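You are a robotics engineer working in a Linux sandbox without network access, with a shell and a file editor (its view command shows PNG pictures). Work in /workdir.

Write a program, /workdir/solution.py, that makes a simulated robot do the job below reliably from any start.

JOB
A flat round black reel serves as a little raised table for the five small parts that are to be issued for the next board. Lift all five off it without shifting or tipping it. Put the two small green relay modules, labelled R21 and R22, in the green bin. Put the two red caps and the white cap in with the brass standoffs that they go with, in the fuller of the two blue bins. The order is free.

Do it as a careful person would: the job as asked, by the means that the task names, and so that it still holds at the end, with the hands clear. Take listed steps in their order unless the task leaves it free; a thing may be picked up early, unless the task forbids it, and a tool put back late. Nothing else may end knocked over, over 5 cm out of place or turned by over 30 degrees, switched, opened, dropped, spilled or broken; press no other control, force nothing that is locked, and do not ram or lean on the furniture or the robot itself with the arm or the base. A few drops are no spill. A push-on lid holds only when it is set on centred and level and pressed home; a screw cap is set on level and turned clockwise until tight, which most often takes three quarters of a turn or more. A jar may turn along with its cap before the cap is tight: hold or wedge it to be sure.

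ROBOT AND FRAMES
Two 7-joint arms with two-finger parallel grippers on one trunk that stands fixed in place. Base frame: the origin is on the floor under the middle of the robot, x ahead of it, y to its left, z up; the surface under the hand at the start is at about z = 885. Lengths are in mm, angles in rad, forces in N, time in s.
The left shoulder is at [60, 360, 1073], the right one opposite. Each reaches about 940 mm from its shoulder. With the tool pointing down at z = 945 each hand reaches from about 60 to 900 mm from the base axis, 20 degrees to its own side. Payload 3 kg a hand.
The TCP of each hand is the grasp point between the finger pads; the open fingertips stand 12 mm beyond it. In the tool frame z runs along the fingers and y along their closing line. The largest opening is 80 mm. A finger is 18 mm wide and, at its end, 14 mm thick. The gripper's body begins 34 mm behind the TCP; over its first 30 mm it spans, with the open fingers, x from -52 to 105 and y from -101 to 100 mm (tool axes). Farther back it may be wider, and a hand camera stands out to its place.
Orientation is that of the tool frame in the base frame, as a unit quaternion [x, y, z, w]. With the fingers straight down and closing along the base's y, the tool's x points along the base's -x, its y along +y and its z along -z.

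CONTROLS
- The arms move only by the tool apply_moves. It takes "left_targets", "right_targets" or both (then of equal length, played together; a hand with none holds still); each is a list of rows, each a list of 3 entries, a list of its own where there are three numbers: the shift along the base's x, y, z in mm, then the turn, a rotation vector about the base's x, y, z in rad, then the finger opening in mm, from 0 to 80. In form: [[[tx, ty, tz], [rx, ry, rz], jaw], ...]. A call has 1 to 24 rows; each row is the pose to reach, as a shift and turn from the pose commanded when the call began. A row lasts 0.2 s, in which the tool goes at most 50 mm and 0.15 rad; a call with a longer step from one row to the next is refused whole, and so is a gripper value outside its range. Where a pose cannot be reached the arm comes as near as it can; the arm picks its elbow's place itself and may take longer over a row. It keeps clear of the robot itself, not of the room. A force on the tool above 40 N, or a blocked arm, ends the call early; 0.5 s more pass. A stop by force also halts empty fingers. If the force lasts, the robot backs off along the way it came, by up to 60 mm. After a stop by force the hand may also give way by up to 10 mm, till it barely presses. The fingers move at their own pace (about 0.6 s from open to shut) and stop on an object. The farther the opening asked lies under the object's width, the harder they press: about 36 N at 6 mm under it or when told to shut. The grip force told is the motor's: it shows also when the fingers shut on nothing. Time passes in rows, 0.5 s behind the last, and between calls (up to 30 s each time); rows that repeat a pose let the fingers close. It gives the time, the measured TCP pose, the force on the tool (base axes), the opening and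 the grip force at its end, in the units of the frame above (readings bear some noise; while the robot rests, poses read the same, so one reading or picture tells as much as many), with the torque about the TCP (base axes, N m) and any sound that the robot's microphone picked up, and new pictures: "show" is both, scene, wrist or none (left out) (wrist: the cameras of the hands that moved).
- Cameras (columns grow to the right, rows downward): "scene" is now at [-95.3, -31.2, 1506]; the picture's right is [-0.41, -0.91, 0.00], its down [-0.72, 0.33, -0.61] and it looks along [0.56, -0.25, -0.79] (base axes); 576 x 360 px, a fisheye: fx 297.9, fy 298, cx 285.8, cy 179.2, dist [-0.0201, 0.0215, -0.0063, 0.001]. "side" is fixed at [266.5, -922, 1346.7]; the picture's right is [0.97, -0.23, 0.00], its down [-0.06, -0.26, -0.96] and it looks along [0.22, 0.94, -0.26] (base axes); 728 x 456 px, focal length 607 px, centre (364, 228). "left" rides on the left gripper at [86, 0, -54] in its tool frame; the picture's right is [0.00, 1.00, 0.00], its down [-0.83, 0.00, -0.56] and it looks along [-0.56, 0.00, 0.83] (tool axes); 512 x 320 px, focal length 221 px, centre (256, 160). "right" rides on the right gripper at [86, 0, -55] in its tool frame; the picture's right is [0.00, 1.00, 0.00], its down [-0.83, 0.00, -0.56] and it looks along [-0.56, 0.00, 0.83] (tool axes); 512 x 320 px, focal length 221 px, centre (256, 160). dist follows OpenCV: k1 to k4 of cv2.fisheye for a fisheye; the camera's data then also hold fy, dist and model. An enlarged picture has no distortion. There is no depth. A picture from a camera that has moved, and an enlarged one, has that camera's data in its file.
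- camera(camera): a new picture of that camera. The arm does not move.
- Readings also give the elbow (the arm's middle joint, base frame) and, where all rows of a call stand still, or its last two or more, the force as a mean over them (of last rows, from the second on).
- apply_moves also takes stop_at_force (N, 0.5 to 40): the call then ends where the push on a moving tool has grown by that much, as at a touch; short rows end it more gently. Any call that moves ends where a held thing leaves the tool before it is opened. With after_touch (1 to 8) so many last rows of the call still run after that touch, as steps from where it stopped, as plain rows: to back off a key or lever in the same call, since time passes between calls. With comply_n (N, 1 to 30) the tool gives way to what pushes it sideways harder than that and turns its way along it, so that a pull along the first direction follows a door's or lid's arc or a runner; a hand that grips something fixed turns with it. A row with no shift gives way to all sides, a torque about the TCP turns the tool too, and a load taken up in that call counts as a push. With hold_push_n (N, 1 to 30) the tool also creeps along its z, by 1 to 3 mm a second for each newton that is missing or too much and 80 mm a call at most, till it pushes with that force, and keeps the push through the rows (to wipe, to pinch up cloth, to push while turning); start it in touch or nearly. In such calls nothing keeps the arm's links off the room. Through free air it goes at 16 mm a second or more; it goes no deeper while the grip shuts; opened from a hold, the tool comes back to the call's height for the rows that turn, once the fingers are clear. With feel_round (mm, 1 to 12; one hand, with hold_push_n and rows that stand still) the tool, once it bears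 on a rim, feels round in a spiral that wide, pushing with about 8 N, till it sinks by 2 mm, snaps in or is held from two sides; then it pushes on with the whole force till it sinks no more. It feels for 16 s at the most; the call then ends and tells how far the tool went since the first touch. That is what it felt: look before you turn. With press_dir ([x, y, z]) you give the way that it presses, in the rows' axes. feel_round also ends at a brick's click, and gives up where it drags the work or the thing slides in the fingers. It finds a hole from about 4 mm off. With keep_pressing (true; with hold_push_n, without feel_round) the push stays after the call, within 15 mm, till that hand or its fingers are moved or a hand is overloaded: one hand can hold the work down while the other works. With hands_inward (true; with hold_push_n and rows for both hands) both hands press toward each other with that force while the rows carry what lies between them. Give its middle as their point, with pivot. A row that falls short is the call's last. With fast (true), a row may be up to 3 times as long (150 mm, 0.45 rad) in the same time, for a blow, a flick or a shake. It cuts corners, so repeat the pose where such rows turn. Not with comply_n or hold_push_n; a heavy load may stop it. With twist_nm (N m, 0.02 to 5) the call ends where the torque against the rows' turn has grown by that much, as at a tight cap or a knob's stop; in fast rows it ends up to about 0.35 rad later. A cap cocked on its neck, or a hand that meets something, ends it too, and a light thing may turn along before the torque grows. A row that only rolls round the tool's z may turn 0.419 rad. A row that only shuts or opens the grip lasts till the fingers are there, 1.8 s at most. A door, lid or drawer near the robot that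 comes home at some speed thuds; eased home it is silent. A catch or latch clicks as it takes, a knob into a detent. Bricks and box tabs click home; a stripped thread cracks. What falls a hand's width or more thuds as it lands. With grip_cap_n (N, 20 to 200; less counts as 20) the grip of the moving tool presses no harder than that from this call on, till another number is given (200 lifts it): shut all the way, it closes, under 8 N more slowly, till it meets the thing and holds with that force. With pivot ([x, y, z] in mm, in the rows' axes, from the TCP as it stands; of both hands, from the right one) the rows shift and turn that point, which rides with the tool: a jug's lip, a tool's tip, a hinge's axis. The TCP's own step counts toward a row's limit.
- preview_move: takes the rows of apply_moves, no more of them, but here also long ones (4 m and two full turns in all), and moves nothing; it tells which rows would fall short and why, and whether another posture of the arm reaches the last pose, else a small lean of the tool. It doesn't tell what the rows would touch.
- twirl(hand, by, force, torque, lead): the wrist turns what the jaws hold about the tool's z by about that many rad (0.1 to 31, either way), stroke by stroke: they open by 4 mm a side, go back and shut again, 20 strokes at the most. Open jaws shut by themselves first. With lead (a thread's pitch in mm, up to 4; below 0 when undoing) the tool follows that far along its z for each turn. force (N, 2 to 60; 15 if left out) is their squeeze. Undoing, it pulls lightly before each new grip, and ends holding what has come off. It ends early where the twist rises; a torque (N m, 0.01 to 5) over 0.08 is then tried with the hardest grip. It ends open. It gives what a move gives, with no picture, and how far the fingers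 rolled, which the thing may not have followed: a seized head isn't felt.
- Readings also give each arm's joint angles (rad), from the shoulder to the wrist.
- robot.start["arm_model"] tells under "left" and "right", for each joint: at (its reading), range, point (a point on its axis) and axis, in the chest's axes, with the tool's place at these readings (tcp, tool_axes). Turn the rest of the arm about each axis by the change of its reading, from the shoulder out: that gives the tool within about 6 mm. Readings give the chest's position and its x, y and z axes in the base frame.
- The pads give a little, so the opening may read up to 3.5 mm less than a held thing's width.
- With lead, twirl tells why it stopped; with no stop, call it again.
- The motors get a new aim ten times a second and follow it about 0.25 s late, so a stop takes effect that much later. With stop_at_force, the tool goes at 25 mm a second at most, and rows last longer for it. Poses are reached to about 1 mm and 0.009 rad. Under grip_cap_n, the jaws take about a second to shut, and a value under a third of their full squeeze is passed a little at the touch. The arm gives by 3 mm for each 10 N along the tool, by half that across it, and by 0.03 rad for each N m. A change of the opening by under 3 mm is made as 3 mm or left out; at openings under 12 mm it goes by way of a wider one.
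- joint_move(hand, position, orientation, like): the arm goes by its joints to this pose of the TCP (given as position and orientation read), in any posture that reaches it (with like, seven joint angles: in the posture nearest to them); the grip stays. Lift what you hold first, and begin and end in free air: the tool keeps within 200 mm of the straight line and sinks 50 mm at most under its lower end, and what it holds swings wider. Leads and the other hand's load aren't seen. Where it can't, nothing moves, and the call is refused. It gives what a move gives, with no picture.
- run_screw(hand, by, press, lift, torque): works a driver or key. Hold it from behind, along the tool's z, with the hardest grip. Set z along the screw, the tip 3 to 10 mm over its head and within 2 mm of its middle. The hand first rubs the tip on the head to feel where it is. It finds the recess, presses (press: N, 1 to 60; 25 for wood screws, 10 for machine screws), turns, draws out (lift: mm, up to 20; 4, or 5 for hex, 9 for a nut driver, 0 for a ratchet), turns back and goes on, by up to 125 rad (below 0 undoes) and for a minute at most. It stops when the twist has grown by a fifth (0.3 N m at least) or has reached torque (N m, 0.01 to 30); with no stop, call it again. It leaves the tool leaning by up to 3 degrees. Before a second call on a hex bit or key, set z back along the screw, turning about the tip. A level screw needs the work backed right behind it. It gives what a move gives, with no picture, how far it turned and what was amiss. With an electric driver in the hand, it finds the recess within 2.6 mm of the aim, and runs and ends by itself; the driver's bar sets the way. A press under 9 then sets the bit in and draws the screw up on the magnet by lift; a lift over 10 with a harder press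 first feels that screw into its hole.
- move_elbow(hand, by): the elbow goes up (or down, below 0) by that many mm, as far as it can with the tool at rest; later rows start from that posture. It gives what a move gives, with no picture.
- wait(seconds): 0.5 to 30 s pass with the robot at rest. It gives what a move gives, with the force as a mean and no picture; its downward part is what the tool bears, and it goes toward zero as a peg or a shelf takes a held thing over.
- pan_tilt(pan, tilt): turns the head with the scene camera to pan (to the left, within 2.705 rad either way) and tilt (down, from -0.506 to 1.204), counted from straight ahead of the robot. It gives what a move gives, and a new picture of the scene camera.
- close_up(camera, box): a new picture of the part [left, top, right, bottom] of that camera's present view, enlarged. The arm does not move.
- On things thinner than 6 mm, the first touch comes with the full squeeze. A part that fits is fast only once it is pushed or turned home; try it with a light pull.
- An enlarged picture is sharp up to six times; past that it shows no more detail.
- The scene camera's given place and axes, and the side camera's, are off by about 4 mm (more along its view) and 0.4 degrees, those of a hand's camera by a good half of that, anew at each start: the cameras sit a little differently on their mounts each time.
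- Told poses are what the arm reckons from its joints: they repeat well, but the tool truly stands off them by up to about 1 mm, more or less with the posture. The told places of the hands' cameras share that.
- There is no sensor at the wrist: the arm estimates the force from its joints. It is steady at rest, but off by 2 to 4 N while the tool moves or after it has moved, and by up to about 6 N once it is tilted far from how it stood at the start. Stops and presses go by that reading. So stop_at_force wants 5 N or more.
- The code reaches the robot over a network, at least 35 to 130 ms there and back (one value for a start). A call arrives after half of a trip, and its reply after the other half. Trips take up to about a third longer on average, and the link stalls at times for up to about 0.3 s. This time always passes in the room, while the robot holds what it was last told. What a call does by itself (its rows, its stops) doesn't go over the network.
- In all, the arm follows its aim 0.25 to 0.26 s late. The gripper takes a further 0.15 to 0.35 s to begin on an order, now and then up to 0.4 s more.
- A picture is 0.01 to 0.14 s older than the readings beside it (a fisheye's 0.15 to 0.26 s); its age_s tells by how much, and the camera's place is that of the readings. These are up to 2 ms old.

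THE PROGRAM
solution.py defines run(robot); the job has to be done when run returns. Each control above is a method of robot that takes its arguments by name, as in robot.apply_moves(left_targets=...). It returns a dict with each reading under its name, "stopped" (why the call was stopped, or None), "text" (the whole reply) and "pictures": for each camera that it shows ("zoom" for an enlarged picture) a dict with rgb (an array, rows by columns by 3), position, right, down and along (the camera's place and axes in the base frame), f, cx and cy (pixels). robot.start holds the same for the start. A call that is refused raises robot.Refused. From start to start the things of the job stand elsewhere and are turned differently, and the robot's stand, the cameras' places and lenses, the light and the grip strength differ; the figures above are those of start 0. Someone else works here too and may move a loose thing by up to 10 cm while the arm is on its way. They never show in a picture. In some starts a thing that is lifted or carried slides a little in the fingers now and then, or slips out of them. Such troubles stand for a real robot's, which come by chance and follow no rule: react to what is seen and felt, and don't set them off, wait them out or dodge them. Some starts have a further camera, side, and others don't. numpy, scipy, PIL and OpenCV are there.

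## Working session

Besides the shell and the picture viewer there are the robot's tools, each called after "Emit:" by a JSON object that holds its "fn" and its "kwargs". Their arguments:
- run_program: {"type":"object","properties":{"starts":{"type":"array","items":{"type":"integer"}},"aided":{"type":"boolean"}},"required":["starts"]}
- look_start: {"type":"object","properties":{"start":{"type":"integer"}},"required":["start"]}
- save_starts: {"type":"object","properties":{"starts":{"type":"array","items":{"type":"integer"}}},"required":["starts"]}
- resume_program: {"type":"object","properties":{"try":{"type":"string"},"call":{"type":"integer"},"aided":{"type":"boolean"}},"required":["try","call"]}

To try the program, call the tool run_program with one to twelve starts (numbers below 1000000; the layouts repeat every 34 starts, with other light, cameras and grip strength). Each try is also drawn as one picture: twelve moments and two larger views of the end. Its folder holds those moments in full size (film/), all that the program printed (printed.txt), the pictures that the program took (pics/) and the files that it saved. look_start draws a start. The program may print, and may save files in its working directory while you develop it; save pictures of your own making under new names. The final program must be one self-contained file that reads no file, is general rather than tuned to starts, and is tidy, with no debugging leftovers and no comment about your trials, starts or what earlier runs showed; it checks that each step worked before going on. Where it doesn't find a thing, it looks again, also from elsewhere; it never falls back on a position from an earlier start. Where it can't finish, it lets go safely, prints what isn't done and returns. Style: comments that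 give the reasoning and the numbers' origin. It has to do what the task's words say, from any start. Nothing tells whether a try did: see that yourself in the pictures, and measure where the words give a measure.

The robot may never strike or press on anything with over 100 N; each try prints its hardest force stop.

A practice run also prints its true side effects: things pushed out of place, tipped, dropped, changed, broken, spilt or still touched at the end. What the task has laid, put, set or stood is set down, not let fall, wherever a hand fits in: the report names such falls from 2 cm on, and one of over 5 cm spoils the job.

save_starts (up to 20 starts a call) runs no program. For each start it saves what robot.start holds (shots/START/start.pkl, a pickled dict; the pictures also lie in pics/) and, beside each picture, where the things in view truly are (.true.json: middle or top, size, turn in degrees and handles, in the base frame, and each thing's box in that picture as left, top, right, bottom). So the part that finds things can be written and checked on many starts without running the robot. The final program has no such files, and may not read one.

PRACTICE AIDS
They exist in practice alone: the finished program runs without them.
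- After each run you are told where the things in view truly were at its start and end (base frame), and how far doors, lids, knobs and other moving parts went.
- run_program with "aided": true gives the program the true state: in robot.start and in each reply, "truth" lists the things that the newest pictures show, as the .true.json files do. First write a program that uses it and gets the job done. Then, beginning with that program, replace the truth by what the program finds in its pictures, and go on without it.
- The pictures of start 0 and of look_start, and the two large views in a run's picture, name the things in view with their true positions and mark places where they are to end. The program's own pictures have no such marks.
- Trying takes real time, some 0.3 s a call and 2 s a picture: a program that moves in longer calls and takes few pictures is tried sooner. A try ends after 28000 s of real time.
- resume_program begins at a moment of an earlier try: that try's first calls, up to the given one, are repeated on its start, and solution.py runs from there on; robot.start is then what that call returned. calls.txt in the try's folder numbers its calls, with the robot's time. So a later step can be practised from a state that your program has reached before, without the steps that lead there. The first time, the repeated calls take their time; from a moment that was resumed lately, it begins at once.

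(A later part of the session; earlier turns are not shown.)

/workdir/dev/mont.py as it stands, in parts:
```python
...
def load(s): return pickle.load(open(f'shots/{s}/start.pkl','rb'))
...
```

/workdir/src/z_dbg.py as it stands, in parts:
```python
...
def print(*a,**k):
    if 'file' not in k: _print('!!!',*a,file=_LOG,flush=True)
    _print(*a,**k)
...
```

```bash
cd /workdir && cat src/f_job.py src/z_dbg.py dev/lib.py
```

```text
# ---------------------------------------------------------------- the job

WANTED = {'module': 2, 'red cap': 2, 'white cap': 1}        # modules first: that frees room round the caps
BIN_OF = {'module': 'green bin', 'red cap': 'blue bin', 'white cap': 'blue bin'}
CRUISE = BENCH + REEL_HEIGHT + 75       # a held module then passes 34 mm over the tallest part on the reel
TOUCH = 6                               # N; the force reading wanders by up to 4 N in motion
LOOK_FROM = {'module': 32, 'red cap': 32, 'white cap': 32}


class Job:
    def __init__(self, robot):
        self.robot = robot
        self.arms = [Arm(robot, 'right'), Arm(robot, 'left')]
        self.arm = self.arms[0]         # the arm at work; the other one stays parked
        self.held = None                # (part, grip) while something is in the fingers
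        self.fixtures = {}              # reel, green bin, fuller blue bin and the other blue bins
        self.contents = {'green bin': [], 'blue bin': []}
        self.bin_view = None
        self.strays = []

    # ------------------------------------------------------------ moving

    def move(self, poses, step=42.0, **options):
        """Moves the arm at work. Any stop but a touch that was asked for is trouble."""
        stopped = self.arm.follow(poses, step, **options)
        if self.held and self.arm.opening < 5:
            kind, self.held = self.held[0].kind, None
            self.strays.append((kind, self.arm.pose[:3, 3].copy()))
            raise Trouble(f'the {kind} slipped out of the fingers')
        if stopped and 'stop_at_force' not in options:
            raise Trouble(f'the arm was stopped: {stopped}')
        if not stopped and np.linalg.norm(self.arm.pose[:3, 3] - poses[-1][:3, 3]) > 6:
            raise Trouble('the arm fell short of its aim')
        return bool(stopped)

    def aloft(self, pose):
        """The pose at cruising height: straight above, or back along the fingers where that is too far."""
        rise = max(0.0, CRUISE - pose[2, 3])
        if self.arm.strain(raised(pose, rise)) < 0.5:
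            return raised(pose, rise)
        return pose @ frame([0, 0, rise / pose[2, 2]])

    def route(self, pose):
        return [self.aloft(self.arm.pose), self.aloft(pose), pose]

    def park(self):
        x, y = self.arm.shoulder
        self.arm.jaw = 80.0
        self.move(self.route(pointing([x + 280, 1.8 * y, 1250], 0)))

    def use(self, arm):
        if arm is not self.arm:
            self.park()
            self.arm = arm

    # ------------------------------------------------------------ looking

    def view(self, *hiding):
        """A picture from the hand at work. What it holds, and the things given, hide what is behind them."""
        covers = [solid for thing in hiding for solid in thing.solids()]
        if self.held:
            part, grip = self.held
            covers += Thing(part.kind, self.arm.pose @ np.linalg.inv(grip.pose)).solids()
        return self.arm.view(covers)

    def look(self, point, leans=(0.6,), distance=230, hiding=(), turn=0.0):
        """Views of a point from above, one for each lean, with as little turning as will reach."""
        options = []
        for arm, way in itertools.product([self.arm] if self.held else self.arms, np.arange(12) * np.pi / 6):
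            poses = [vantage(point, arm.yaw + turn + way, lean, distance, CRUISE) for lean in leans]
            strain = max(map(arm.strain, poses))
            turning = abs(abs(arm.unwound(poses[0])[3] - arm.yaw) - turn)
            if strain < 1.2:
                options.append((5 * strain + turning + 4 * (arm is not self.arm), arm, poses))
        for _, arm, poses in sorted(options, key=lambda option: option[0])[:6]:
            self.use(arm)
            if arm.can_follow(self.route(poses[0]) + poses[1:]):
                if not self.held:
                    arm.jaw = 80.0
                views = []
                for pose in poses:
                    self.move(self.route(pose))
                    views.append(self.view(*hiding))
                return views
        return []

    def head_views(self):
        """Wide views from the head: ahead first, then to either side."""
        for pan, tilt in ((0.0, 0.8), (0.45, 0.9), (-0.45, 0.9)):
            self.robot.pan_tilt(pan=pan, tilt=tilt)
            yield View(self.robot.camera(camera='scene')['pictures']['scene'])

    def inspect(self, kind, near, turn=0.0):
        """Finds the reel or a bin near a place with the hand camera, and notes it; tells if it did."""
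        height = BENCH + sum(FIXTURES[kind][2:])
        leans = (0.1,) if self.held else {'reel': (0.6, 0.0), 'green bin': (0.6,), 'blue bin': (0.7, 0.35)}[kind]
        reel = [self.fixtures['reel']] if kind == 'green bin' else []
        views = self.look(np.array([*near[:2], height]), leans, 230 if kind == 'reel' else 270, reel, turn)
        found = views and find_fixtures(views, kind, near, 160)
        if kind == 'blue bin' and found:
            if len(found) < 2:                      # the fuller one can only be told by seeing both
                return False
            found.sort(key=lambda container: -brass_share(views[0], container))
            self.fixtures['spare bin'], self.bin_view = found[1], views[0]
        if found:
            self.fixtures[kind] = found[0]
        return bool(found)

    def locate(self, kind, views):
        """Takes hints from wide views until the hand camera bears one out, from one side or another."""
        for view in views:
            hints = find_fixtures([view], kind, [550, 0], 550)[:2]
            if kind == 'blue bin' and len(hints) == 2 and apart(hints[0].pose, hints[1].pose) < 200:
                hints = [Thing(kind, frame((hints[0].place + hints[1].place) / 2))]
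            for hint, turn in itertools.product(hints, (0.0, 1.0)):
                if self.inspect(kind, hint.place, turn):
                    return
            if not self.held:
                self.park()
        raise Trouble(f'the {kind} was not found')

    def relocate(self, kind):
        """A thing that is not where it was has been moved by 10 cm at most."""
        known = [self.fixtures[name].place for name in (kind, 'spare bin')[:1 + (kind == 'blue bin')]]
        if not any(self.inspect(kind, np.mean(known, 0), turn) for turn in (0.0, 1.0)):
            self.locate(kind, self.head_views())

    def overview(self, kind, turn=0.0):
        """A view of the reel or a bin from above, whose pose is brought up to date."""
        for _ in range(2):
            thing = self.fixtures[kind]
            reel = [self.fixtures['reel']] if kind == 'green bin' else []
            for view in self.look(thing.place + FIXTURES[kind][2] * UP, (0.65,), 210, reel, turn):
                seen = fit([view], kind, thing.pose, 10)
                if seen.support > 0.45:
                    self.fixtures[kind] = seen
                    return view
            self.relocate(kind)
        raise Trouble(f'the {kind} can no longer be made out')

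    def parts_on_reel(self, turn=0.0):
        view = self.overview('reel', turn)
        reel = self.fixtures['reel']
        return [part for kind in WANTED for part in find_parts([view], kind, reel.place, REEL_RADIUS)
                if apart(part.pose, reel.pose) < REEL_RADIUS]

    def count_contents(self, name, turn=0.0):
        """Looks into a bin and notes which parts lie in it."""
        view = self.overview(name, turn)
        container = self.fixtures[name]
        floor = container.place + (BIN_FLOOR if name == 'green bin' else 15) * UP
        self.contents[name] = [part for kind in WANTED if BIN_OF[kind] == name
                               for part in find_parts([view], kind, floor, 80, name.split()[0])
                               if is_inside(part, container)]
        if name == 'blue bin':
            self.bin_view = view

    def missing(self):
        """The kinds of which a bin still lacks a part."""
        return [kind for kind, count in WANTED.items()
                if sum(part.kind == kind for part in self.contents[BIN_OF[kind]]) < count]

    # ------------------------------------------------------------ planning

    def obstacles(self, others=()):
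        return columns([*self.fixtures.values(), *itertools.chain(*self.contents.values()), *others])

    def spots(self, arms, kind, grip):
        """For each arm that can set such a part down: (merit, arm, tool pose)."""
        container, obstacles = self.fixtures[BIN_OF[kind]], self.obstacles()
        if kind == 'module':
            spots = list(module_spots(container, grip, obstacles, not self.contents['green bin']))
        for arm in arms:
            if kind != 'module':
                spots = cap_spots(arm, container, grip, obstacles, self.bin_view)
            rated = [(merit - 4 * strain, arm, tool) for merit, tool in spots
                     for strain in [max(arm.strain(tool), arm.strain(raised(tool, 55)))] if strain < 1.2]
            if rated:
                yield max(rated, key=lambda spot: spot[0])

    def plan(self, part, others):
        """The grip that leaves most room at both ends of the way; its arm is put to work."""
        obstacles, options, spots = self.obstacles(others), [], None
        for grip in grips(part):
            tool = part.pose @ grip.pose
            room = clearance(carry(tool, hand_points(grip.wide)), obstacles)
            if room < 2:
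                continue
            if spots is None or part.kind == 'module':      # a cap is round, so its grip doesn't matter there
                spots = list(self.spots(self.arms, part.kind, grip))
            for merit, arm, goal in spots:
                strain = max(arm.strain(tool), arm.strain(raised(tool, 60)))
                turning = abs(arm.unwound(goal)[3] - arm.unwound(tool)[3])
                if strain < 1.2:
                    options.append((merit + room - grip.cost - 4 * strain - 0.3 * turning
                                    - 1.5 * (arm is not self.arm), arm, grip, goal))
        for _, arm, grip, goal in sorted(options, key=lambda option: -option[0])[:8]:
            self.use(arm)
            tool, above = part.pose @ grip.pose, raised(goal, 55)
            if arm.can_follow([*self.route(tool), self.aloft(tool), self.aloft(above), above, goal]):
                return grip
        return None

    # ------------------------------------------------------------ handling

    def pick(self, part, grip):
        """Comes in along the fingers with a look on the way and one at the end, grips and lifts."""
        arm = self.arm
        arm.jaw = grip.wide
        for back, least in ((32, 0.5), (0, 0.35)):
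            tool = part.pose @ grip.pose @ frame([0, 0, -back])
            if back:
                self.move(self.route(tool))
            elif self.move([tool], 4, stop_at_force=TOUCH):
                raise Trouble(f'the fingers touched something beside the {part.kind}')
            seen = fit([self.view()], part.kind, part.pose, 6)
            if seen.support < least or apart(seen.pose, part.pose) > 6:
                raise Trouble(f'the {part.kind} is not where it was')
            if back and part.kind == 'module':
                part = seen
            elif back:                              # a cap's turn means nothing, and the grip keeps its own
                part = Thing(part.kind, frame(seen.place, part.pose[:3, :3]))
        if not -4.5 < arm.grip(0) - grip.width < 3:           # the pads give by up to 3.5 mm
            arm.grip(grip.wide)
            raise Trouble(f'the fingers did not shut on the {part.kind}')
        self.held = part, grip
        self.move([raised(tool, 20)], 8)

    def set_down(self):
        """Takes a last look from just over the bin, goes down to a touch and lets go."""
        arm, (part, grip) = self.arm, self.held
        name = BIN_OF[part.kind]
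        for _ in range(4):
            container = self.fixtures[name]
            for _, _, goal in self.spots([arm], part.kind, grip):
                break
            else:
                break
            self.move(self.route(raised(goal, 55)), 32)
            seen = fit([self.view(self.fixtures['reel'])], name, container.pose, 8)
            if seen.support < 0.45 or apart(seen.pose, container.pose) > 6:
                self.relocate(name)
                continue
            goal = seen.pose @ np.linalg.inv(container.pose) @ goal
            self.move([raised(goal, 50)])
            self.move([goal], 4, stop_at_force=TOUCH)
            # A part that has slid or tilted in the fingers touches early; a rim stops it higher still.
            if arm.pose[2, 3] - container.place[2] < BIN_RIM + (-6 if part.kind == 'module' else 6):
                self.let_go()
                return
            self.move([raised(goal, 55)], 20)
            self.relocate(name)
        raise Trouble(f'no way was found to set the {part.kind} down in the {name}')

    def let_go(self):
        grip, self.held = self.held[1], None
        self.arm.grip(grip.loose)
        self.move([raised(self.arm.pose, 15)], 8)
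        self.move([raised(self.arm.pose, 40)], 20)

    def back_off(self):
        """After trouble: what is still held goes back to where it lay, and the hand rises clear."""
        if self.held:
            part, grip = self.held
            tool = part.pose @ grip.pose
            self.move(self.route(raised(tool, 20)), 32)
            self.move([tool], 2, stop_at_force=TOUCH)
            self.let_go()
        if self.arm.pose[2, 3] < CRUISE - 45:
            self.move([raised(self.arm.pose, 45)], 20)

    def transfer(self, parts, loose):
        """Takes the first of these parts that can be gripped to its bin."""
        for part in parts:
            grip = self.plan(part, [other for other in loose if other is not part])
            if grip:
                self.pick(part, grip)
                self.set_down()
                self.count_contents(BIN_OF[part.kind])
                return
        raise Trouble('no part can be gripped as they lie')

    def work(self):
        for self.arm in reversed(self.arms):
            self.park()
        first = [next(self.head_views())]
        for kind in FIXTURES:
            self.locate(kind, itertools.chain(first, self.head_views()))
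        for _ in range(12):
            missing = self.missing()
            if not missing:
                break
            try:
                loose = self.parts_on_reel()
                parts = [part for part in loose if part.kind in missing]
                if not parts:
                    break
                self.transfer(parts, loose)
            except Trouble as trouble:
                print(f'Trying again: {trouble}.')
                self.back_off()


def run(robot):
    job = Job(robot)
    try:
        job.work()
    except Trouble as trouble:
        print(f'Giving up: {trouble}.')
    job.back_off()
    job.park()
    print('Not done:', job.missing())


# ======== development shim (not part of the final program) ========
import pickle as _pk, time as _tm, sys as _sys
_NAMES={'relay module':'mod','red dust cap':'red','white dust cap':'wht','green pass bin':'gbin','main standoff bin':'bbin','spare standoff bin':'sbin','component reel':'reel','flux cleaner pot':'pot'}
class _Spy:
    def __init__(s,robot):
        s._r=robot; s.start=robot.start; s.Refused=robot.Refused; s._n=0; s._seen={}; s.truth=robot.start.get('truth',[])
        s._f=open('replies.pkl','wb'); _pk.dump(('start',{},dict(robot.start)),s._f)
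    def __getattr__(s,name):
        def call(**kw):
            s._n+=1
            try: r=getattr(s._r,name)(**kw)
            except s.Refused as e:
                _say('REFUSED',name,str(e)[:200]); _pk.dump((name,kw,None),s._f); raise
            _pk.dump((name,kw,dict(r)),s._f); s._f.flush()
            s.truth=r.get('truth',s.truth)
            cur={(_NAMES[t['name']],*map(int,t['centre']),int(t['yaw']),int(t['tilt'])) for t in s.truth if t['name'] in _NAMES and 'centre' in t}
            new=sorted(c for c in cur if c not in s._seen); s._seen.update({c:1 for c in cur})
            if name=='apply_moves':
                h='left' if 'left_targets' in kw else 'right'
                _say(f"#{s._n} {r['clock']:.0f}s {h[0]} {np.round(r[h+'_position']).astype(int).tolist()} w={r[h+'_grip_width']}",(r['stopped'] or '')[:110],*new)
            elif name=='preview_move':
                if 'fall short' in r['text']: _say(f'#{s._n} preview',r['text'][:260].replace('\n',' '))
            else: _say(f'#{s._n}',name,*new)
            return r
        return call
_LOG=None
def _say(*a):
    print(*a,file=_LOG,flush=True)
def _fmt(x):
    if isinstance(x,Thing): return f'<{x.kind} {np.round(x.place,1).tolist()} y{np.degrees(heading(x.pose)):.0f} t{np.degrees(np.arccos(np.clip(x.pose[2,2],-1,1))):.0f} s{x.support:.2f}>'
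    if isinstance(x,Grip): return f'<grip w{x.width} {np.round(x.pose[:3,3],1).tolist()} c{x.cost:.1f} y{np.degrees(heading(x.pose@frame([0,0,0],DOWN))):.0f}>'
    if isinstance(x,(list,tuple)): return '['+' '.join(map(_fmt,x))+']'
    if isinstance(x,np.ndarray): return str(np.round(x[:3,3] if x.shape==(4,4) else x).tolist())
    if isinstance(x,(View,Arm,Job)): return getattr(x,'side','.')
    return f'{x:.2f}' if isinstance(x,float) else str(x)
def _trace(owner,name,only=None):
    f=owner[name] if isinstance(owner,dict) else getattr(owner,name)
    def g(*a,**k):
        caller=_sys._getframe(1).f_code.co_name; t=_tm.time()
        r=f(*a,**k)
        if name=='spots': r=list(r)
        if only is None or caller in only: _say('   ',name,_fmt([x for x in a if isinstance(x,str)]),'->',_fmt(r),f'({_tm.time()-t:.1f}s)' if _tm.time()-t>3 and name=='plan' else '')
        return r
    if isinstance(owner,dict): owner[name]=g
    else: setattr(owner,name,g)
_trace(globals(),'fit',('pick','set_down','overview'))
for _n in ('find_fixtures','find_parts','find_loose'):
    if _n in globals(): _trace(globals(),_n)
_trace(Job,'plan'); _trace(Job,'spots',('set_down',))
_run=run; _print=print
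def print(*a,**k):
    if 'file' not in k: _print('!!!',*a,file=_LOG,flush=True)
    _print(*a,**k)
def run(robot):
    global _LOG
    _LOG=open('log.txt','w'); _run(_Spy(robot))
import glob,sys,pickle,json
src=''.join(open(f).read() for f in sorted(glob.glob('/workdir/src/[a-y]_*.py')))
exec(compile(src,'sol','exec'),globals())
np.set_printoptions(precision=2,suppress=True,linewidth=170)
def draw(view,things,scale=1,cols=None):
    im=cv2.resize(view.picture['rgb'][...,::-1],None,fx=scale,fy=scale,interpolation=cv2.INTER_CUBIC)
    for t in things:
        for c,s,n in outline(view,MODELS[t.kind],t.pose):
            for u,v in (view.project(s)+.5)*scale-.5: cv2.circle(im,(int(round(u)),int(round(v))),1,(255,0,255),-1)
    return im
def tile(ims,cols,out='/workdir/dev/t.png'):
    h=max(i.shape[0] for i in ims); w=max(i.shape[1] for i in ims); pad=[]
    for i in ims:
        if i.ndim==2: i=np.dstack([(i.clip(0,1)*255).astype(np.uint8)]*3)
        c=np.zeros((h,w,3),np.uint8); c[:i.shape[0],:i.shape[1]]=i; pad.append(c)
    while len(pad)%cols: pad.append(np.zeros((h,w,3),np.uint8))
    cv2.imwrite(out,np.vstack([np.hstack(pad[i:i+cols]) for i in range(0,len(pad),cols)]))
def toolof(r,h): return frame(r[h+'_position'],Rotation.from_quat(r[h+'_orientation']).as_matrix())
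NAMES={'relay module':'module','red dust cap':'red cap','white dust cap':'white cap','green pass bin':'green bin','main standoff bin':'blue bin','spare standoff bin':'blue bin','component reel':'reel'}
def truths(truth):
    out=[]
    for t in truth:
        k=NAMES.get(t['name'])
        if k is None: continue
        if 'top' in t: out.append(Thing(k,level(t['top'][0],t['top'][1],t['top'][2]-3,np.radians(t['yaw']))))
        elif t['name'] not in ('green pass bin','main standoff bin'): out.append(Thing(k,level(t['centre'][0],t['centre'][1],t['foot_top_z'][k=='reel'],np.radians(t['yaw']))))
    return out
def mkview(pic,pose,opening,shift):
    return View(pic,pose[:3,:3]@shift,[carry(pose,s) for s in finger_solids(opening)])
def err(t,g): return np.r_[t.place-g.place,np.degrees((heading(t.pose)-heading(g.pose)+np.pi)%(2*np.pi)-np.pi),t.support]
DATA=sorted(glob.glob('/workdir/runs/01[12]_*/data.pkl'))
```

```bash
cd /workdir && ls runs runs/013_start0 && cat runs/013_start0/log.txt | cut -c1-230
```

```text
runs:
003_start0
004_start0
005_start0
005_start22
006_start6
007_start22
008_start0
008_start1
008_start14
008_start2
008_start22
008_start3
009_start14
010_start10
010_start11
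010_start12
010_start13
010_start14
010_start4
010_start5
010_start7
010_start8
010_start9
011_start10
012_start39
012_start41
012_start48
012_start53
012_start57
013_start0

runs/013_start0:
calls.txt
film
film.png
log.txt
pics
printed.txt
replies.pkl
solution.py
#1 4s l [340, 648, 1250] w=79.9  ('mod', 405, -147, 977, -90, 0) ('mod', 405, -53, 977, -90, 0) ('pot', 370, -100, 918, -90, 0) ('red', 325, -160, 974, -90, 0) ('red', 325, -40, 974, -90, 0) ('reel', 370, -100, 958, -90, 0) ('wht'
#2 7s r [340, -648, 1250] w=79.9 
#3 pan_tilt
#4 camera
    find_fixtures [reel] -> [<reel [368.9, -103.8, 965.0] y-2 t0 s0.84>] 
#6 13s r [357, -104, 1095] w=79.9  ('gbin', 326, 59, 907, -95, 0)
#7 camera
#8 15s r [285, -103, 1066] w=79.9 
#9 camera
    find_fixtures [reel] -> [<reel [369.3, -99.2, 963.9] y-1 t0 s0.84>] 
    find_fixtures [green bin] -> [<green bin [324.9, 54.5, 885.0] y-95 t0 s0.86> <green bin [780.9, -526.7, 885.0] y88 t0 s0.69> <green bin [1090.0, -112.3, 885.0] y-82 t0 s0.61>] 
#11 19s r [304, 54, 1084] w=79.9 
#12 camera
    find_fixtures [green bin] -> [<green bin [324.3, 59.2, 885.0] y-95 t0 s0.93>] 
    find_fixtures [blue bin] -> [<blue bin [740.1, -114.0, 913.0] y-89 t0 s0.74> <blue bin [853.9, -119.3, 913.0] y-88 t0 s0.58>] 
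#14 25s r [797, -112, 1119] w=79.9  ('sbin', 741, -112, 935, -90, 0)
#15 26s r [798, -113, 1118] w=79.9 
#16 camera
#17 28s r [796, -55, 1107] w=79.9 
#18 camera
    find_fixtures [blue bin] -> [<blue bin [743.6, -108.6, 912.3] y-90 t0 s0.70> <blue bin [860.2, -111.7, 914.3] y-90 t0 s0.76>] 
#20 32s r [368, -98, 1075] w=79.9 
#21 camera
    fit [reel] -> <reel [369.0, -99.0, 963.9] y-0 t0 s0.82> 
    find_parts [module] -> [<module [404.6, -146.2, 963.9] y-90 t0 s0.85> <module [405.3, -52.3, 963.9] y-91 t0 s0.80>] 
    find_parts [red cap] -> [<red cap [323.5, -159.5, 963.9] y4 t0 s1.00> <red cap [323.7, -38.5, 963.9] y4 t0 s1.00>] 
    find_parts [white cap] -> [<white cap [297.9, -99.3, 963.9] y-3 t0 s1.00>] 
    plan [] -> <grip w15.2 [14.0, 3.1, 16.6] c0.0 y180> (41.6s)
#23 57s r [404, -155, 1042] w=27.4 
#24 58s r [408, -160, 1013] w=27.4 
#25 camera
    fit [module] -> <module [404.5, -146.4, 963.9] y-90 t0 s0.84> 
#26 61s r [408, -160, 980] w=27.4 
#27 camera
    fit [module] -> <module [405.2, -146.1, 963.9] y-90 t0 s0.78> 
#28 63s r [408, -160, 980] w=14.2 
#29 64s r [407, -161, 1000] w=14.2  ('mod', 404, -148, 996, -90, 0)
    spots [module] -> [[5.30 right [314.0, 100.0, 905.0]]] 
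#30 70s r [314, 100, 959] w=14.2  ('mod', 328, 103, 956, 174, 0)
#31 camera
    fit [green bin] -> <green bin [324.3, 61.5, 885.0] y-95 t0 s0.77> 
#32 71s r [314, 103, 955] w=14.2  ('mod', 329, 105, 952, 175, 0)
#33 75s r [314, 102, 905] w=14.2  ('mod', 328, 105, 901, 175, 0)
#34 76s r [314, 102, 905] w=21.2  ('mod', 328, 105, 900, 175, 0)
#35 77s r [314, 102, 920] w=21.2 
#36 78s r [313, 102, 959] w=21.2 
#38 81s r [320, 59, 1040] w=79.6 
#39 camera
    fit [green bin] -> <green bin [324.1, 60.5, 885.0] y-95 t0 s0.87> 
    find_parts [module green] -> [<module [326.5, 104.7, 888.0] y174 t0 s0.84>] 
#41 83s r [367, -99, 1075] w=79.6 
#42 camera
    fit [reel] -> <reel [368.7, -99.2, 963.9] y-1 t0 s0.97> 
    find_parts [module] -> [<module [404.5, -52.7, 963.9] y-90 t0 s0.86>] 
    find_parts [red cap] -> [<red cap [323.3, -160.0, 963.9] y4 t0 s1.00> <red cap [323.5, -38.7, 963.9] y-1 t0 s1.00>] 
    find_parts [white cap] -> [<white cap [297.9, -99.4, 963.9] y-4 t0 s1.00>] 
#43 preview right hand would fall short: row 7, 8, 9, 10 (row 7: joint 2, 7 at its end (1 is at the shoulder); short by 6.0 mm and 0.576 rad; another posture of the arm reaches the last pose)
#44 preview right hand would fall short: row 7, 8, 9, 10 (row 7: joint 2, 7 at its end (1 is at the shoulder); short by 6.0 mm and 0.576 rad; another posture of the arm reaches the last pose)
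#45 99s r [340, -648, 1250] w=79.6 
#46 preview left hand would fall short: row 4, 5, 8, 9 (row 4: joint 2, 7 at its end (1 is at the shoulder); short by 11.0 mm and 0.279 rad; another posture of the arm reaches the last pose)
#47 100s l [340, 648, 1250] w=79.9 
#48 preview right hand would fall short: row 7, 8, 9, 10 (row 7: joint 7 at its end (1 is at the shoulder); short by 5.0 mm and 0.593 rad; another posture of the arm reaches the last pose)
#49 102s r [340, -648, 1250] w=79.6 
    plan [] -> <grip w15.2 [14.0, 3.1, 18.5] c1.5 y0> (37.6s)
#51 107s l [408, -59, 1013] w=27.4 
#52 camera
    fit [module] -> <module [403.7, -53.6, 963.9] y-90 t0 s0.86> 
#53 110s l [407, -67, 982] w=27.4 
#54 camera
    fit [module] -> <module [403.9, -53.6, 963.9] y-90 t0 s0.76> 
#55 111s l [407, -67, 982] w=14.2  ('mod', 403, -53, 977, -90, 0)
#56 112s l [407, -68, 1002] w=14.2  ('mod', 403, -54, 997, -90, 1)
    spots [module] -> [[1.44 left [324.0, 27.0, 912.0]]] 
#57 116s l [324, 27, 967] w=14.2  ('mod', 322, 41, 962, -96, 0)
#58 camera
    fit [green bin] -> <green bin [324.8, 60.8, 885.0] y-95 t0 s0.63> 
#59 118s l [324, 28, 963] w=14.2  ('mod', 322, 42, 957, -96, 0)
#60 121s l [326, 28, 913] w=14.2  ('mod', 323, 42, 907, -96, 1)
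#61 122s l [326, 28, 913] w=21.2  ('mod', 323, 41, 901, -96, 1)
#62 124s l [325, 28, 927] w=21.2 
#63 125s l [325, 28, 968] w=21.2 
#65 128s l [325, 65, 1041] w=79.9 
#66 camera
    fit [green bin] -> <green bin [325.4, 60.7, 885.0] y-95 t0 s0.86> 
    find_parts [module green] -> [<module [327.7, 104.1, 888.0] y174 t0 s0.93> <module [324.2, 40.9, 888.0] y-99 t0 s0.83>] 
#68 131s l [368, -97, 1074] w=79.9 
#69 camera
    fit [reel] -> <reel [369.9, -100.0, 963.9] y1 t0 s1.00> 
    find_parts [module] -> [] 
    find_parts [red cap] -> [<red cap [325.1, -160.2, 963.9] y-3 t0 s1.00> <red cap [324.5, -39.7, 963.9] y4 t0 s1.00>] 
    find_parts [white cap] -> [<white cap [297.5, -101.2, 963.9] y-4 t0 s1.00>] 
    plan [] -> <grip w18.0 [-0.0, -0.0, 15.5] c0.0 y153> (3.7s)
#71 139s l [329, -155, 1044] w=29.5 
#72 140s l [325, -160, 1011] w=29.5 
#73 camera
    fit [red cap] -> <red cap [322.7, -159.0, 963.9] y-8 t0 s1.00> 
#74 143s l [323, -160, 980] w=29.5 
#75 camera
    fit [red cap] -> <red cap [322.5, -158.8, 963.9] y0 t0 s1.00> 
#76 144s l [323, -160, 980] w=16.7 
#77 146s l [323, -158, 999] w=16.7  ('red', 324, -159, 994, -90, 1)
    spots [red cap] -> [[1.78 left [848.0, -77.0, 957.0]]] 
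#78 151s l [848, -77, 1013] w=16.7  ('bbin', 861, -116, 935, -90, 0) ('red', 852, -79, 1009, -95, 40)
#79 camera
    fit [blue bin] -> <blue bin [860.3, -112.7, 914.3] y-90 t0 s0.70> 
#80 152s l [848, -78, 1007] w=16.7  ('red', 852, -80, 1004, -95, 40)
#81 155s l [849, -78, 957] w=16.7  ('red', 853, -80, 954, -95, 40)
#82 156s l [849, -78, 957] w=23.8  ('red', 856, -47, 925, 68, 123)
#83 158s l [849, -78, 972] w=23.8  ('red', 868, -51, 925, 11, 124)
#84 159s l [849, -78, 1012] w=23.8 
#85 164s l [551, 339, 1159] w=79.7 
#86 168s l [340, 648, 1250] w=79.7 
#88 173s r [732, -246, 1108] w=79.6 
#89 175s r [861, -113, 1060] w=79.6 
#90 camera
    fit [blue bin] -> <blue bin [861.5, -113.8, 914.3] y-90 t0 s0.67> 
    find_parts [red cap blue] -> [<red cap [869.8, -56.1, 929.3] y2 t0 s1.00>] 
    find_parts [white cap blue] -> [] 
#92 179s r [372, -102, 1074] w=79.6 
#93 camera
    fit [reel] -> <reel [369.6, -100.8, 963.9] y-1 t0 s0.92> 
    find_parts [module] -> [] 
    find_parts [red cap] -> [<red cap [325.0, -40.3, 963.9] y-0 t0 s1.00>] 
    find_parts [white cap] -> [<white cap [299.2, -100.4, 963.9] y-8 t0 s0.84>] 
    plan [] -> <grip w18.0 [-0.0, 0.0, 15.5] c0.0 y-165> (3.8s)
#95 185s r [325, -39, 1012] w=30.1 
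#96 camera
    fit [red cap] -> <red cap [324.5, -40.6, 963.9] y5 t0 s1.00> 
#97 188s r [325, -41, 980] w=30.1 
#98 camera
    fit [red cap] -> <red cap [323.8, -40.2, 963.9] y-2 t0 s1.00> 
#99 189s r [325, -41, 980] w=16.7  ('red', 325, -41, 974, -90, 0)
#100 191s r [324, -41, 999] w=16.7  ('red', 324, -41, 994, -90, 1)
    spots [red cap] -> [[4.08 right [850.0, -129.0, 933.0]]] 
#101 197s r [849, -128, 988] w=16.7  ('red', 851, -129, 982, -88, 14)
#102 camera
    fit [blue bin] -> <blue bin [862.2, -116.0, 914.3] y-90 t0 s0.61> 
#103 198s r [851, -131, 983] w=16.7  ('red', 852, -132, 978, -88, 14)
#104 200s r [851, -132, 954] w=16.7 stopped in row 10 (right hand): the force on the tool changed by as much as was asked; the commanded pose now  ('red', 852, -132, 948, -88, 14)
#105 202s r [851, -132, 954] w=23.8  ('red', 835, -139, 941, -70, 68)
#106 203s r [850, -131, 968] w=23.8 
#107 204s r [850, -130, 1008] w=23.8 
#109 206s r [863, -114, 1061] w=79.9 
#110 camera
    fit [blue bin] -> <blue bin [862.2, -113.0, 914.3] y-90 t0 s0.58> 
    find_parts [red cap blue] -> [<red cap [870.4, -54.8, 929.3] y-11 t0 s1.00> <red cap [833.8, -138.8, 929.3] y20 t0 s0.86>] 
    find_parts [white cap blue] -> [] 
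#112 210s r [371, -102, 1074] w=79.9 
#113 camera
    fit [reel] -> <reel [369.8, -100.8, 963.9] y-3 t0 s0.99> 
    find_parts [module] -> [] 
    find_parts [red cap] -> [] 
    find_parts [white cap] -> [<white cap [299.3, -100.7, 963.9] y2 t0 s0.85>] 
    plan [] -> <grip w18.0 [-0.0, 0.0, 15.5] c0.0 y-137> (6.9s)
#115 218s r [300, -100, 1012] w=30.1 
#116 camera
    fit [white cap] -> <white cap [299.2, -100.5, 963.9] y0 t0 s0.89> 
#117 221s r [299, -100, 979] w=30.1 
#118 camera
    fit [white cap] -> <white cap [298.1, -101.0, 963.9] y-2 t0 s0.54> 
#119 222s r [299, -100, 979] w=16.7 
#120 223s r [299, -100, 999] w=16.7  ('wht', 300, -101, 994, -90, 0)
    spots [white cap] -> [[3.99 right [850.0, -78.0, 948.0]]] 
#121 233s r [851, -78, 1003] w=16.7  ('wht', 853, -78, 998, -93, 20)
#122 233s r [850, -78, 1004] w=16.7  ('wht', 852, -78, 1000, -94, 20)
#123 camera ('wht', 852, -78, 999, -94, 20)
    fit [blue bin] -> <blue bin [862.0, -112.2, 914.3] y-90 t0 s0.87> 
#124 234s r [850, -77, 998] w=16.7  ('wht', 852, -77, 993, -94, 20)
#125 238s r [851, -77, 948] w=16.7  ('red', 834, -138, 941, -69, 68) ('wht', 853, -77, 944, -94, 20)
#126 239s r [851, -77, 948] w=23.8  ('red', 834, -138, 941, -70, 68) ('wht', 857, -69, 933, -94, 15)
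#127 240s r [851, -77, 964] w=23.8 
#128 241s r [850, -77, 1003] w=23.8 
#130 243s r [864, -112, 1061] w=79.7 
#131 camera
    fit [blue bin] -> <blue bin [862.0, -113.0, 914.3] y-90 t0 s0.76> 
    find_parts [red cap blue] -> [<red cap [870.2, -53.9, 929.3] y-1 t0 s1.00> <red cap [834.1, -138.6, 929.3] y-4 t0 s0.81>] 
    find_parts [white cap blue] -> [<white cap [856.7, -67.5, 929.3] y12 t0 s0.70> <white cap [790.9, -195.1, 929.3] y-3 t0 s0.67> <white cap [868.8, -154.7, 929.3] y16 t0 s0.62>] 
#132 248s r [574, -408, 1165] w=79.7 
#133 253s r [340, -648, 1251] w=79.7 
!!! Not done: []
```

View /workdir/runs/013_start0/film.png

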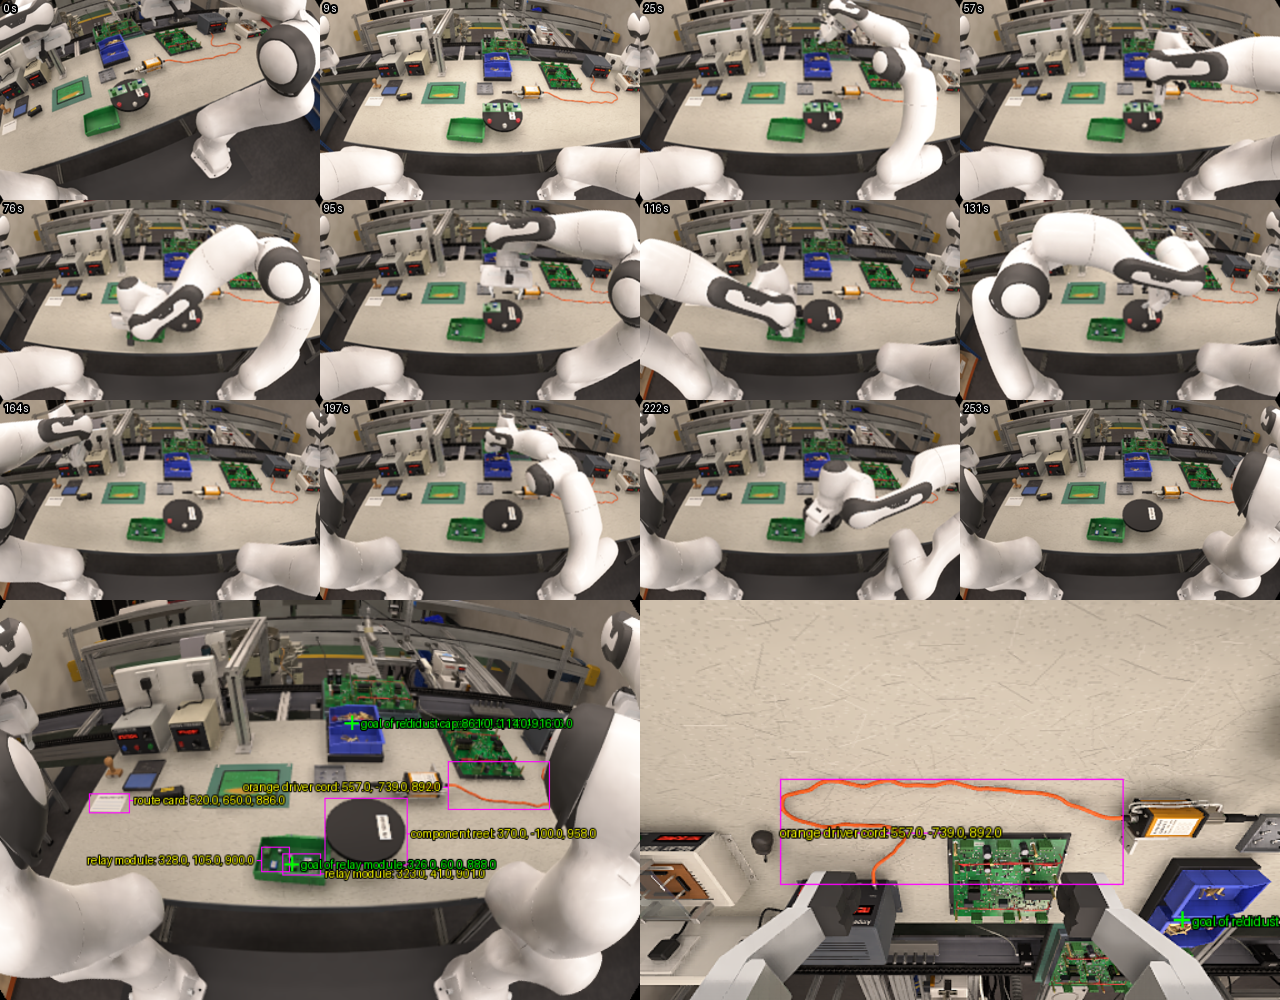

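```bash
cd /workdir && ls runs/013_start0/pics | head -80; cat runs/013_start0/printed.txt; ls runs/013_start0/film; python3 - <<'E'
import json,glob
f=sorted(glob.glob('shots/0/**/*.true.json',recursive=True)); print(f)
d=json.load(open(f[-2]))
for t in (d if isinstance(d,list) else d.get('things',d)): print(t)
E
```

```text
000_left.json
000_left.png
000_right.json
000_right.png
000_scene.json
000_scene.png
000_side.json
000_side.png
004_scene.json
004_scene.png
005_scene.json
005_scene.png
008_right.json
008_right.png
011_right.json
011_right.png
014_right.json
014_right.png
019_right.json
019_right.png
021_right.json
021_right.png
025_right.json
025_right.png
031_right.json
031_right.png
033_right.json
033_right.png
039_right.json
039_right.png
048_right.json
048_right.png
052_right.json
052_right.png
065_left.json
065_left.png
067_left.json
067_left.png
072_left.json
072_left.png
081_left.json
081_left.png
085_left.json
085_left.png
090_left.json
090_left.png
092_left.json
092_left.png
097_left.json
097_left.png
110_right.json
110_right.png
113_right.json
113_right.png
117_right.json
117_right.png
119_right.json
119_right.png
124_right.json
124_right.png
132_right.json
132_right.png
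136_right.json
136_right.png
139_right.json
139_right.png
141_right.json
141_right.png
147_right.json
147_right.png
156_right.json
156_right.png
Not done: []
00_0s.png
01_9s.png
02_25s.png
03_57s.png
04_76s.png
05_95s.png
06_116s.png
07_131s.png
08_164s.png
09_197s.png
10_222s.png
11_253s.png
['shots/0/pics/000_left.true.json', 'shots/0/pics/000_right.true.json', 'shots/0/pics/000_scene.true.json', 'shots/0/pics/000_side.true.json']
{'name': 'relay module', 'centre': [405.0, -53.0, 977.0], 'size': [80.0, 52.0, 24.0], 'yaw': -90.0, 'tilt': 0, 'foot_top_z': [965.0, 989.0], 'box': [194, 152, 229, 177]}
{'name': 'green pass bin', 'top': [326.0, 60.0, 888.0], 'size': [144.0, 88.0], 'yaw': -95.0}
{'name': 'relay module', 'centre': [405.0, -147.0, 977.0], 'size': [80.0, 52.0, 24.0], 'yaw': -90.0, 'tilt': 0, 'foot_top_z': [965.0, 989.0], 'box': [229, 141, 266, 163]}
{'name': 'red dust cap', 'centre': [325.0, -40.0, 974.0], 'size': [18.0, 18.0, 18.0], 'yaw': -90.0, 'tilt': 0, 'foot_top_z': [965.0, 983.0], 'box': [210, 184, 219, 194]}
{'name': 'white dust cap', 'centre': [300.0, -100.0, 974.0], 'size': [18.0, 18.0, 18.0], 'yaw': -90.0, 'tilt': 0, 'foot_top_z': [965.0, 983.0], 'box': [238, 183, 247, 192]}
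{'name': 'red dust cap', 'centre': [325.0, -160.0, 974.0], 'size': [18.0, 18.0, 18.0], 'yaw': -90.0, 'tilt': 0, 'foot_top_z': [965.0, 983.0], 'box': [259, 167, 267, 175]}
{'name': 'component reel', 'centre': [370.0, -100.0, 958.0], 'size': [178.0, 178.0, 13.0], 'yaw': -90.0, 'tilt': 0, 'foot_top_z': [952.0, 965.0], 'box': [198, 141, 271, 202]}
{'name': 'freshly soldered board', 'centre': [590.0, 200.0, 890.0], 'size': [160.0, 100.0, 5.0], 'yaw': -90.0, 'tilt': 0, 'foot_top_z': [888.0, 893.0], 'box': [104, 146, 151, 187]}
{'name': 'amber standoff driver', 'centre': [573.0, -270.0, 913.0], 'size': [108.0, 57.0, 176.0], 'yaw': -180.0, 'tilt': 90, 'foot_top_z': [885.0, 942.0], 'box': [243, 95, 298, 133]}
{'name': 'steel screw', 'centre': [589.0, -9.0, 891.0], 'size': [8.0, 8.0, 19.0], 'yaw': -53.0, 'tilt': 82, 'foot_top_z': [885.0, 897.0]}
{'name': 'driver spindle', 'centre': [555.0, -155.0, 916.0], 'moves': 'slides', 'axis': [0.0, -1.0, 0.0], 'now': -0.0, 'shut_open': [0.0, 8.0], 'box': [230, 124, 244, 132]}
{'name': 'steel screw', 'centre': [610.0, -9.0, 891.0], 'size': [8.0, 8.0, 19.0], 'yaw': -29.0, 'tilt': 82, 'foot_top_z': [885.0, 897.0]}
{'name': 'green pass bin', 'centre': [326.0, 59.0, 907.0], 'size': [163.0, 106.0, 44.0], 'yaw': -95.0, 'tilt': 0, 'foot_top_z': [885.0, 929.0], 'box': [149, 188, 218, 250]}
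{'name': 'hexagon socket', 'centre': [555.0, -131.0, 916.0], 'moves': 'turns', 'axis': [0.0, 1.0, 0.0], 'pivot': [555.0, -130.0, 916.0], 'now': 0.0, 'shut_open': [0.0, 360.0]}
{'name': 'grey screw dish', 'centre': [612.0, -30.0, 892.0], 'size': [90.0, 90.0, 15.0], 'yaw': -90.0, 'tilt': 0, 'foot_top_z': [885.0, 900.0], 'box': [176, 121, 210, 151]}
{'name': 'steel screw', 'centre': [588.0, -45.0, 891.0], 'size': [8.0, 8.0, 19.0], 'yaw': -41.0, 'tilt': 82, 'foot_top_z': [885.0, 897.0]}
```

```bash
cd /workdir && python3 - <<'E'
import cv2,numpy as np
fs=['110_right','132_right','156_right','081_left']
ims=[]
for f in fs:
    im=cv2.imread(f'runs/013_start0/pics/{f}.png'); ims.append(cv2.resize(im[20:220,96:416],None,fx=2,fy=2,interpolation=cv2.INTER_CUBIC))
cv2.imwrite('dev/t.png',np.vstack([np.hstack(ims[:2]),np.hstack(ims[2:])]))
E
```

```text
(no output)
```

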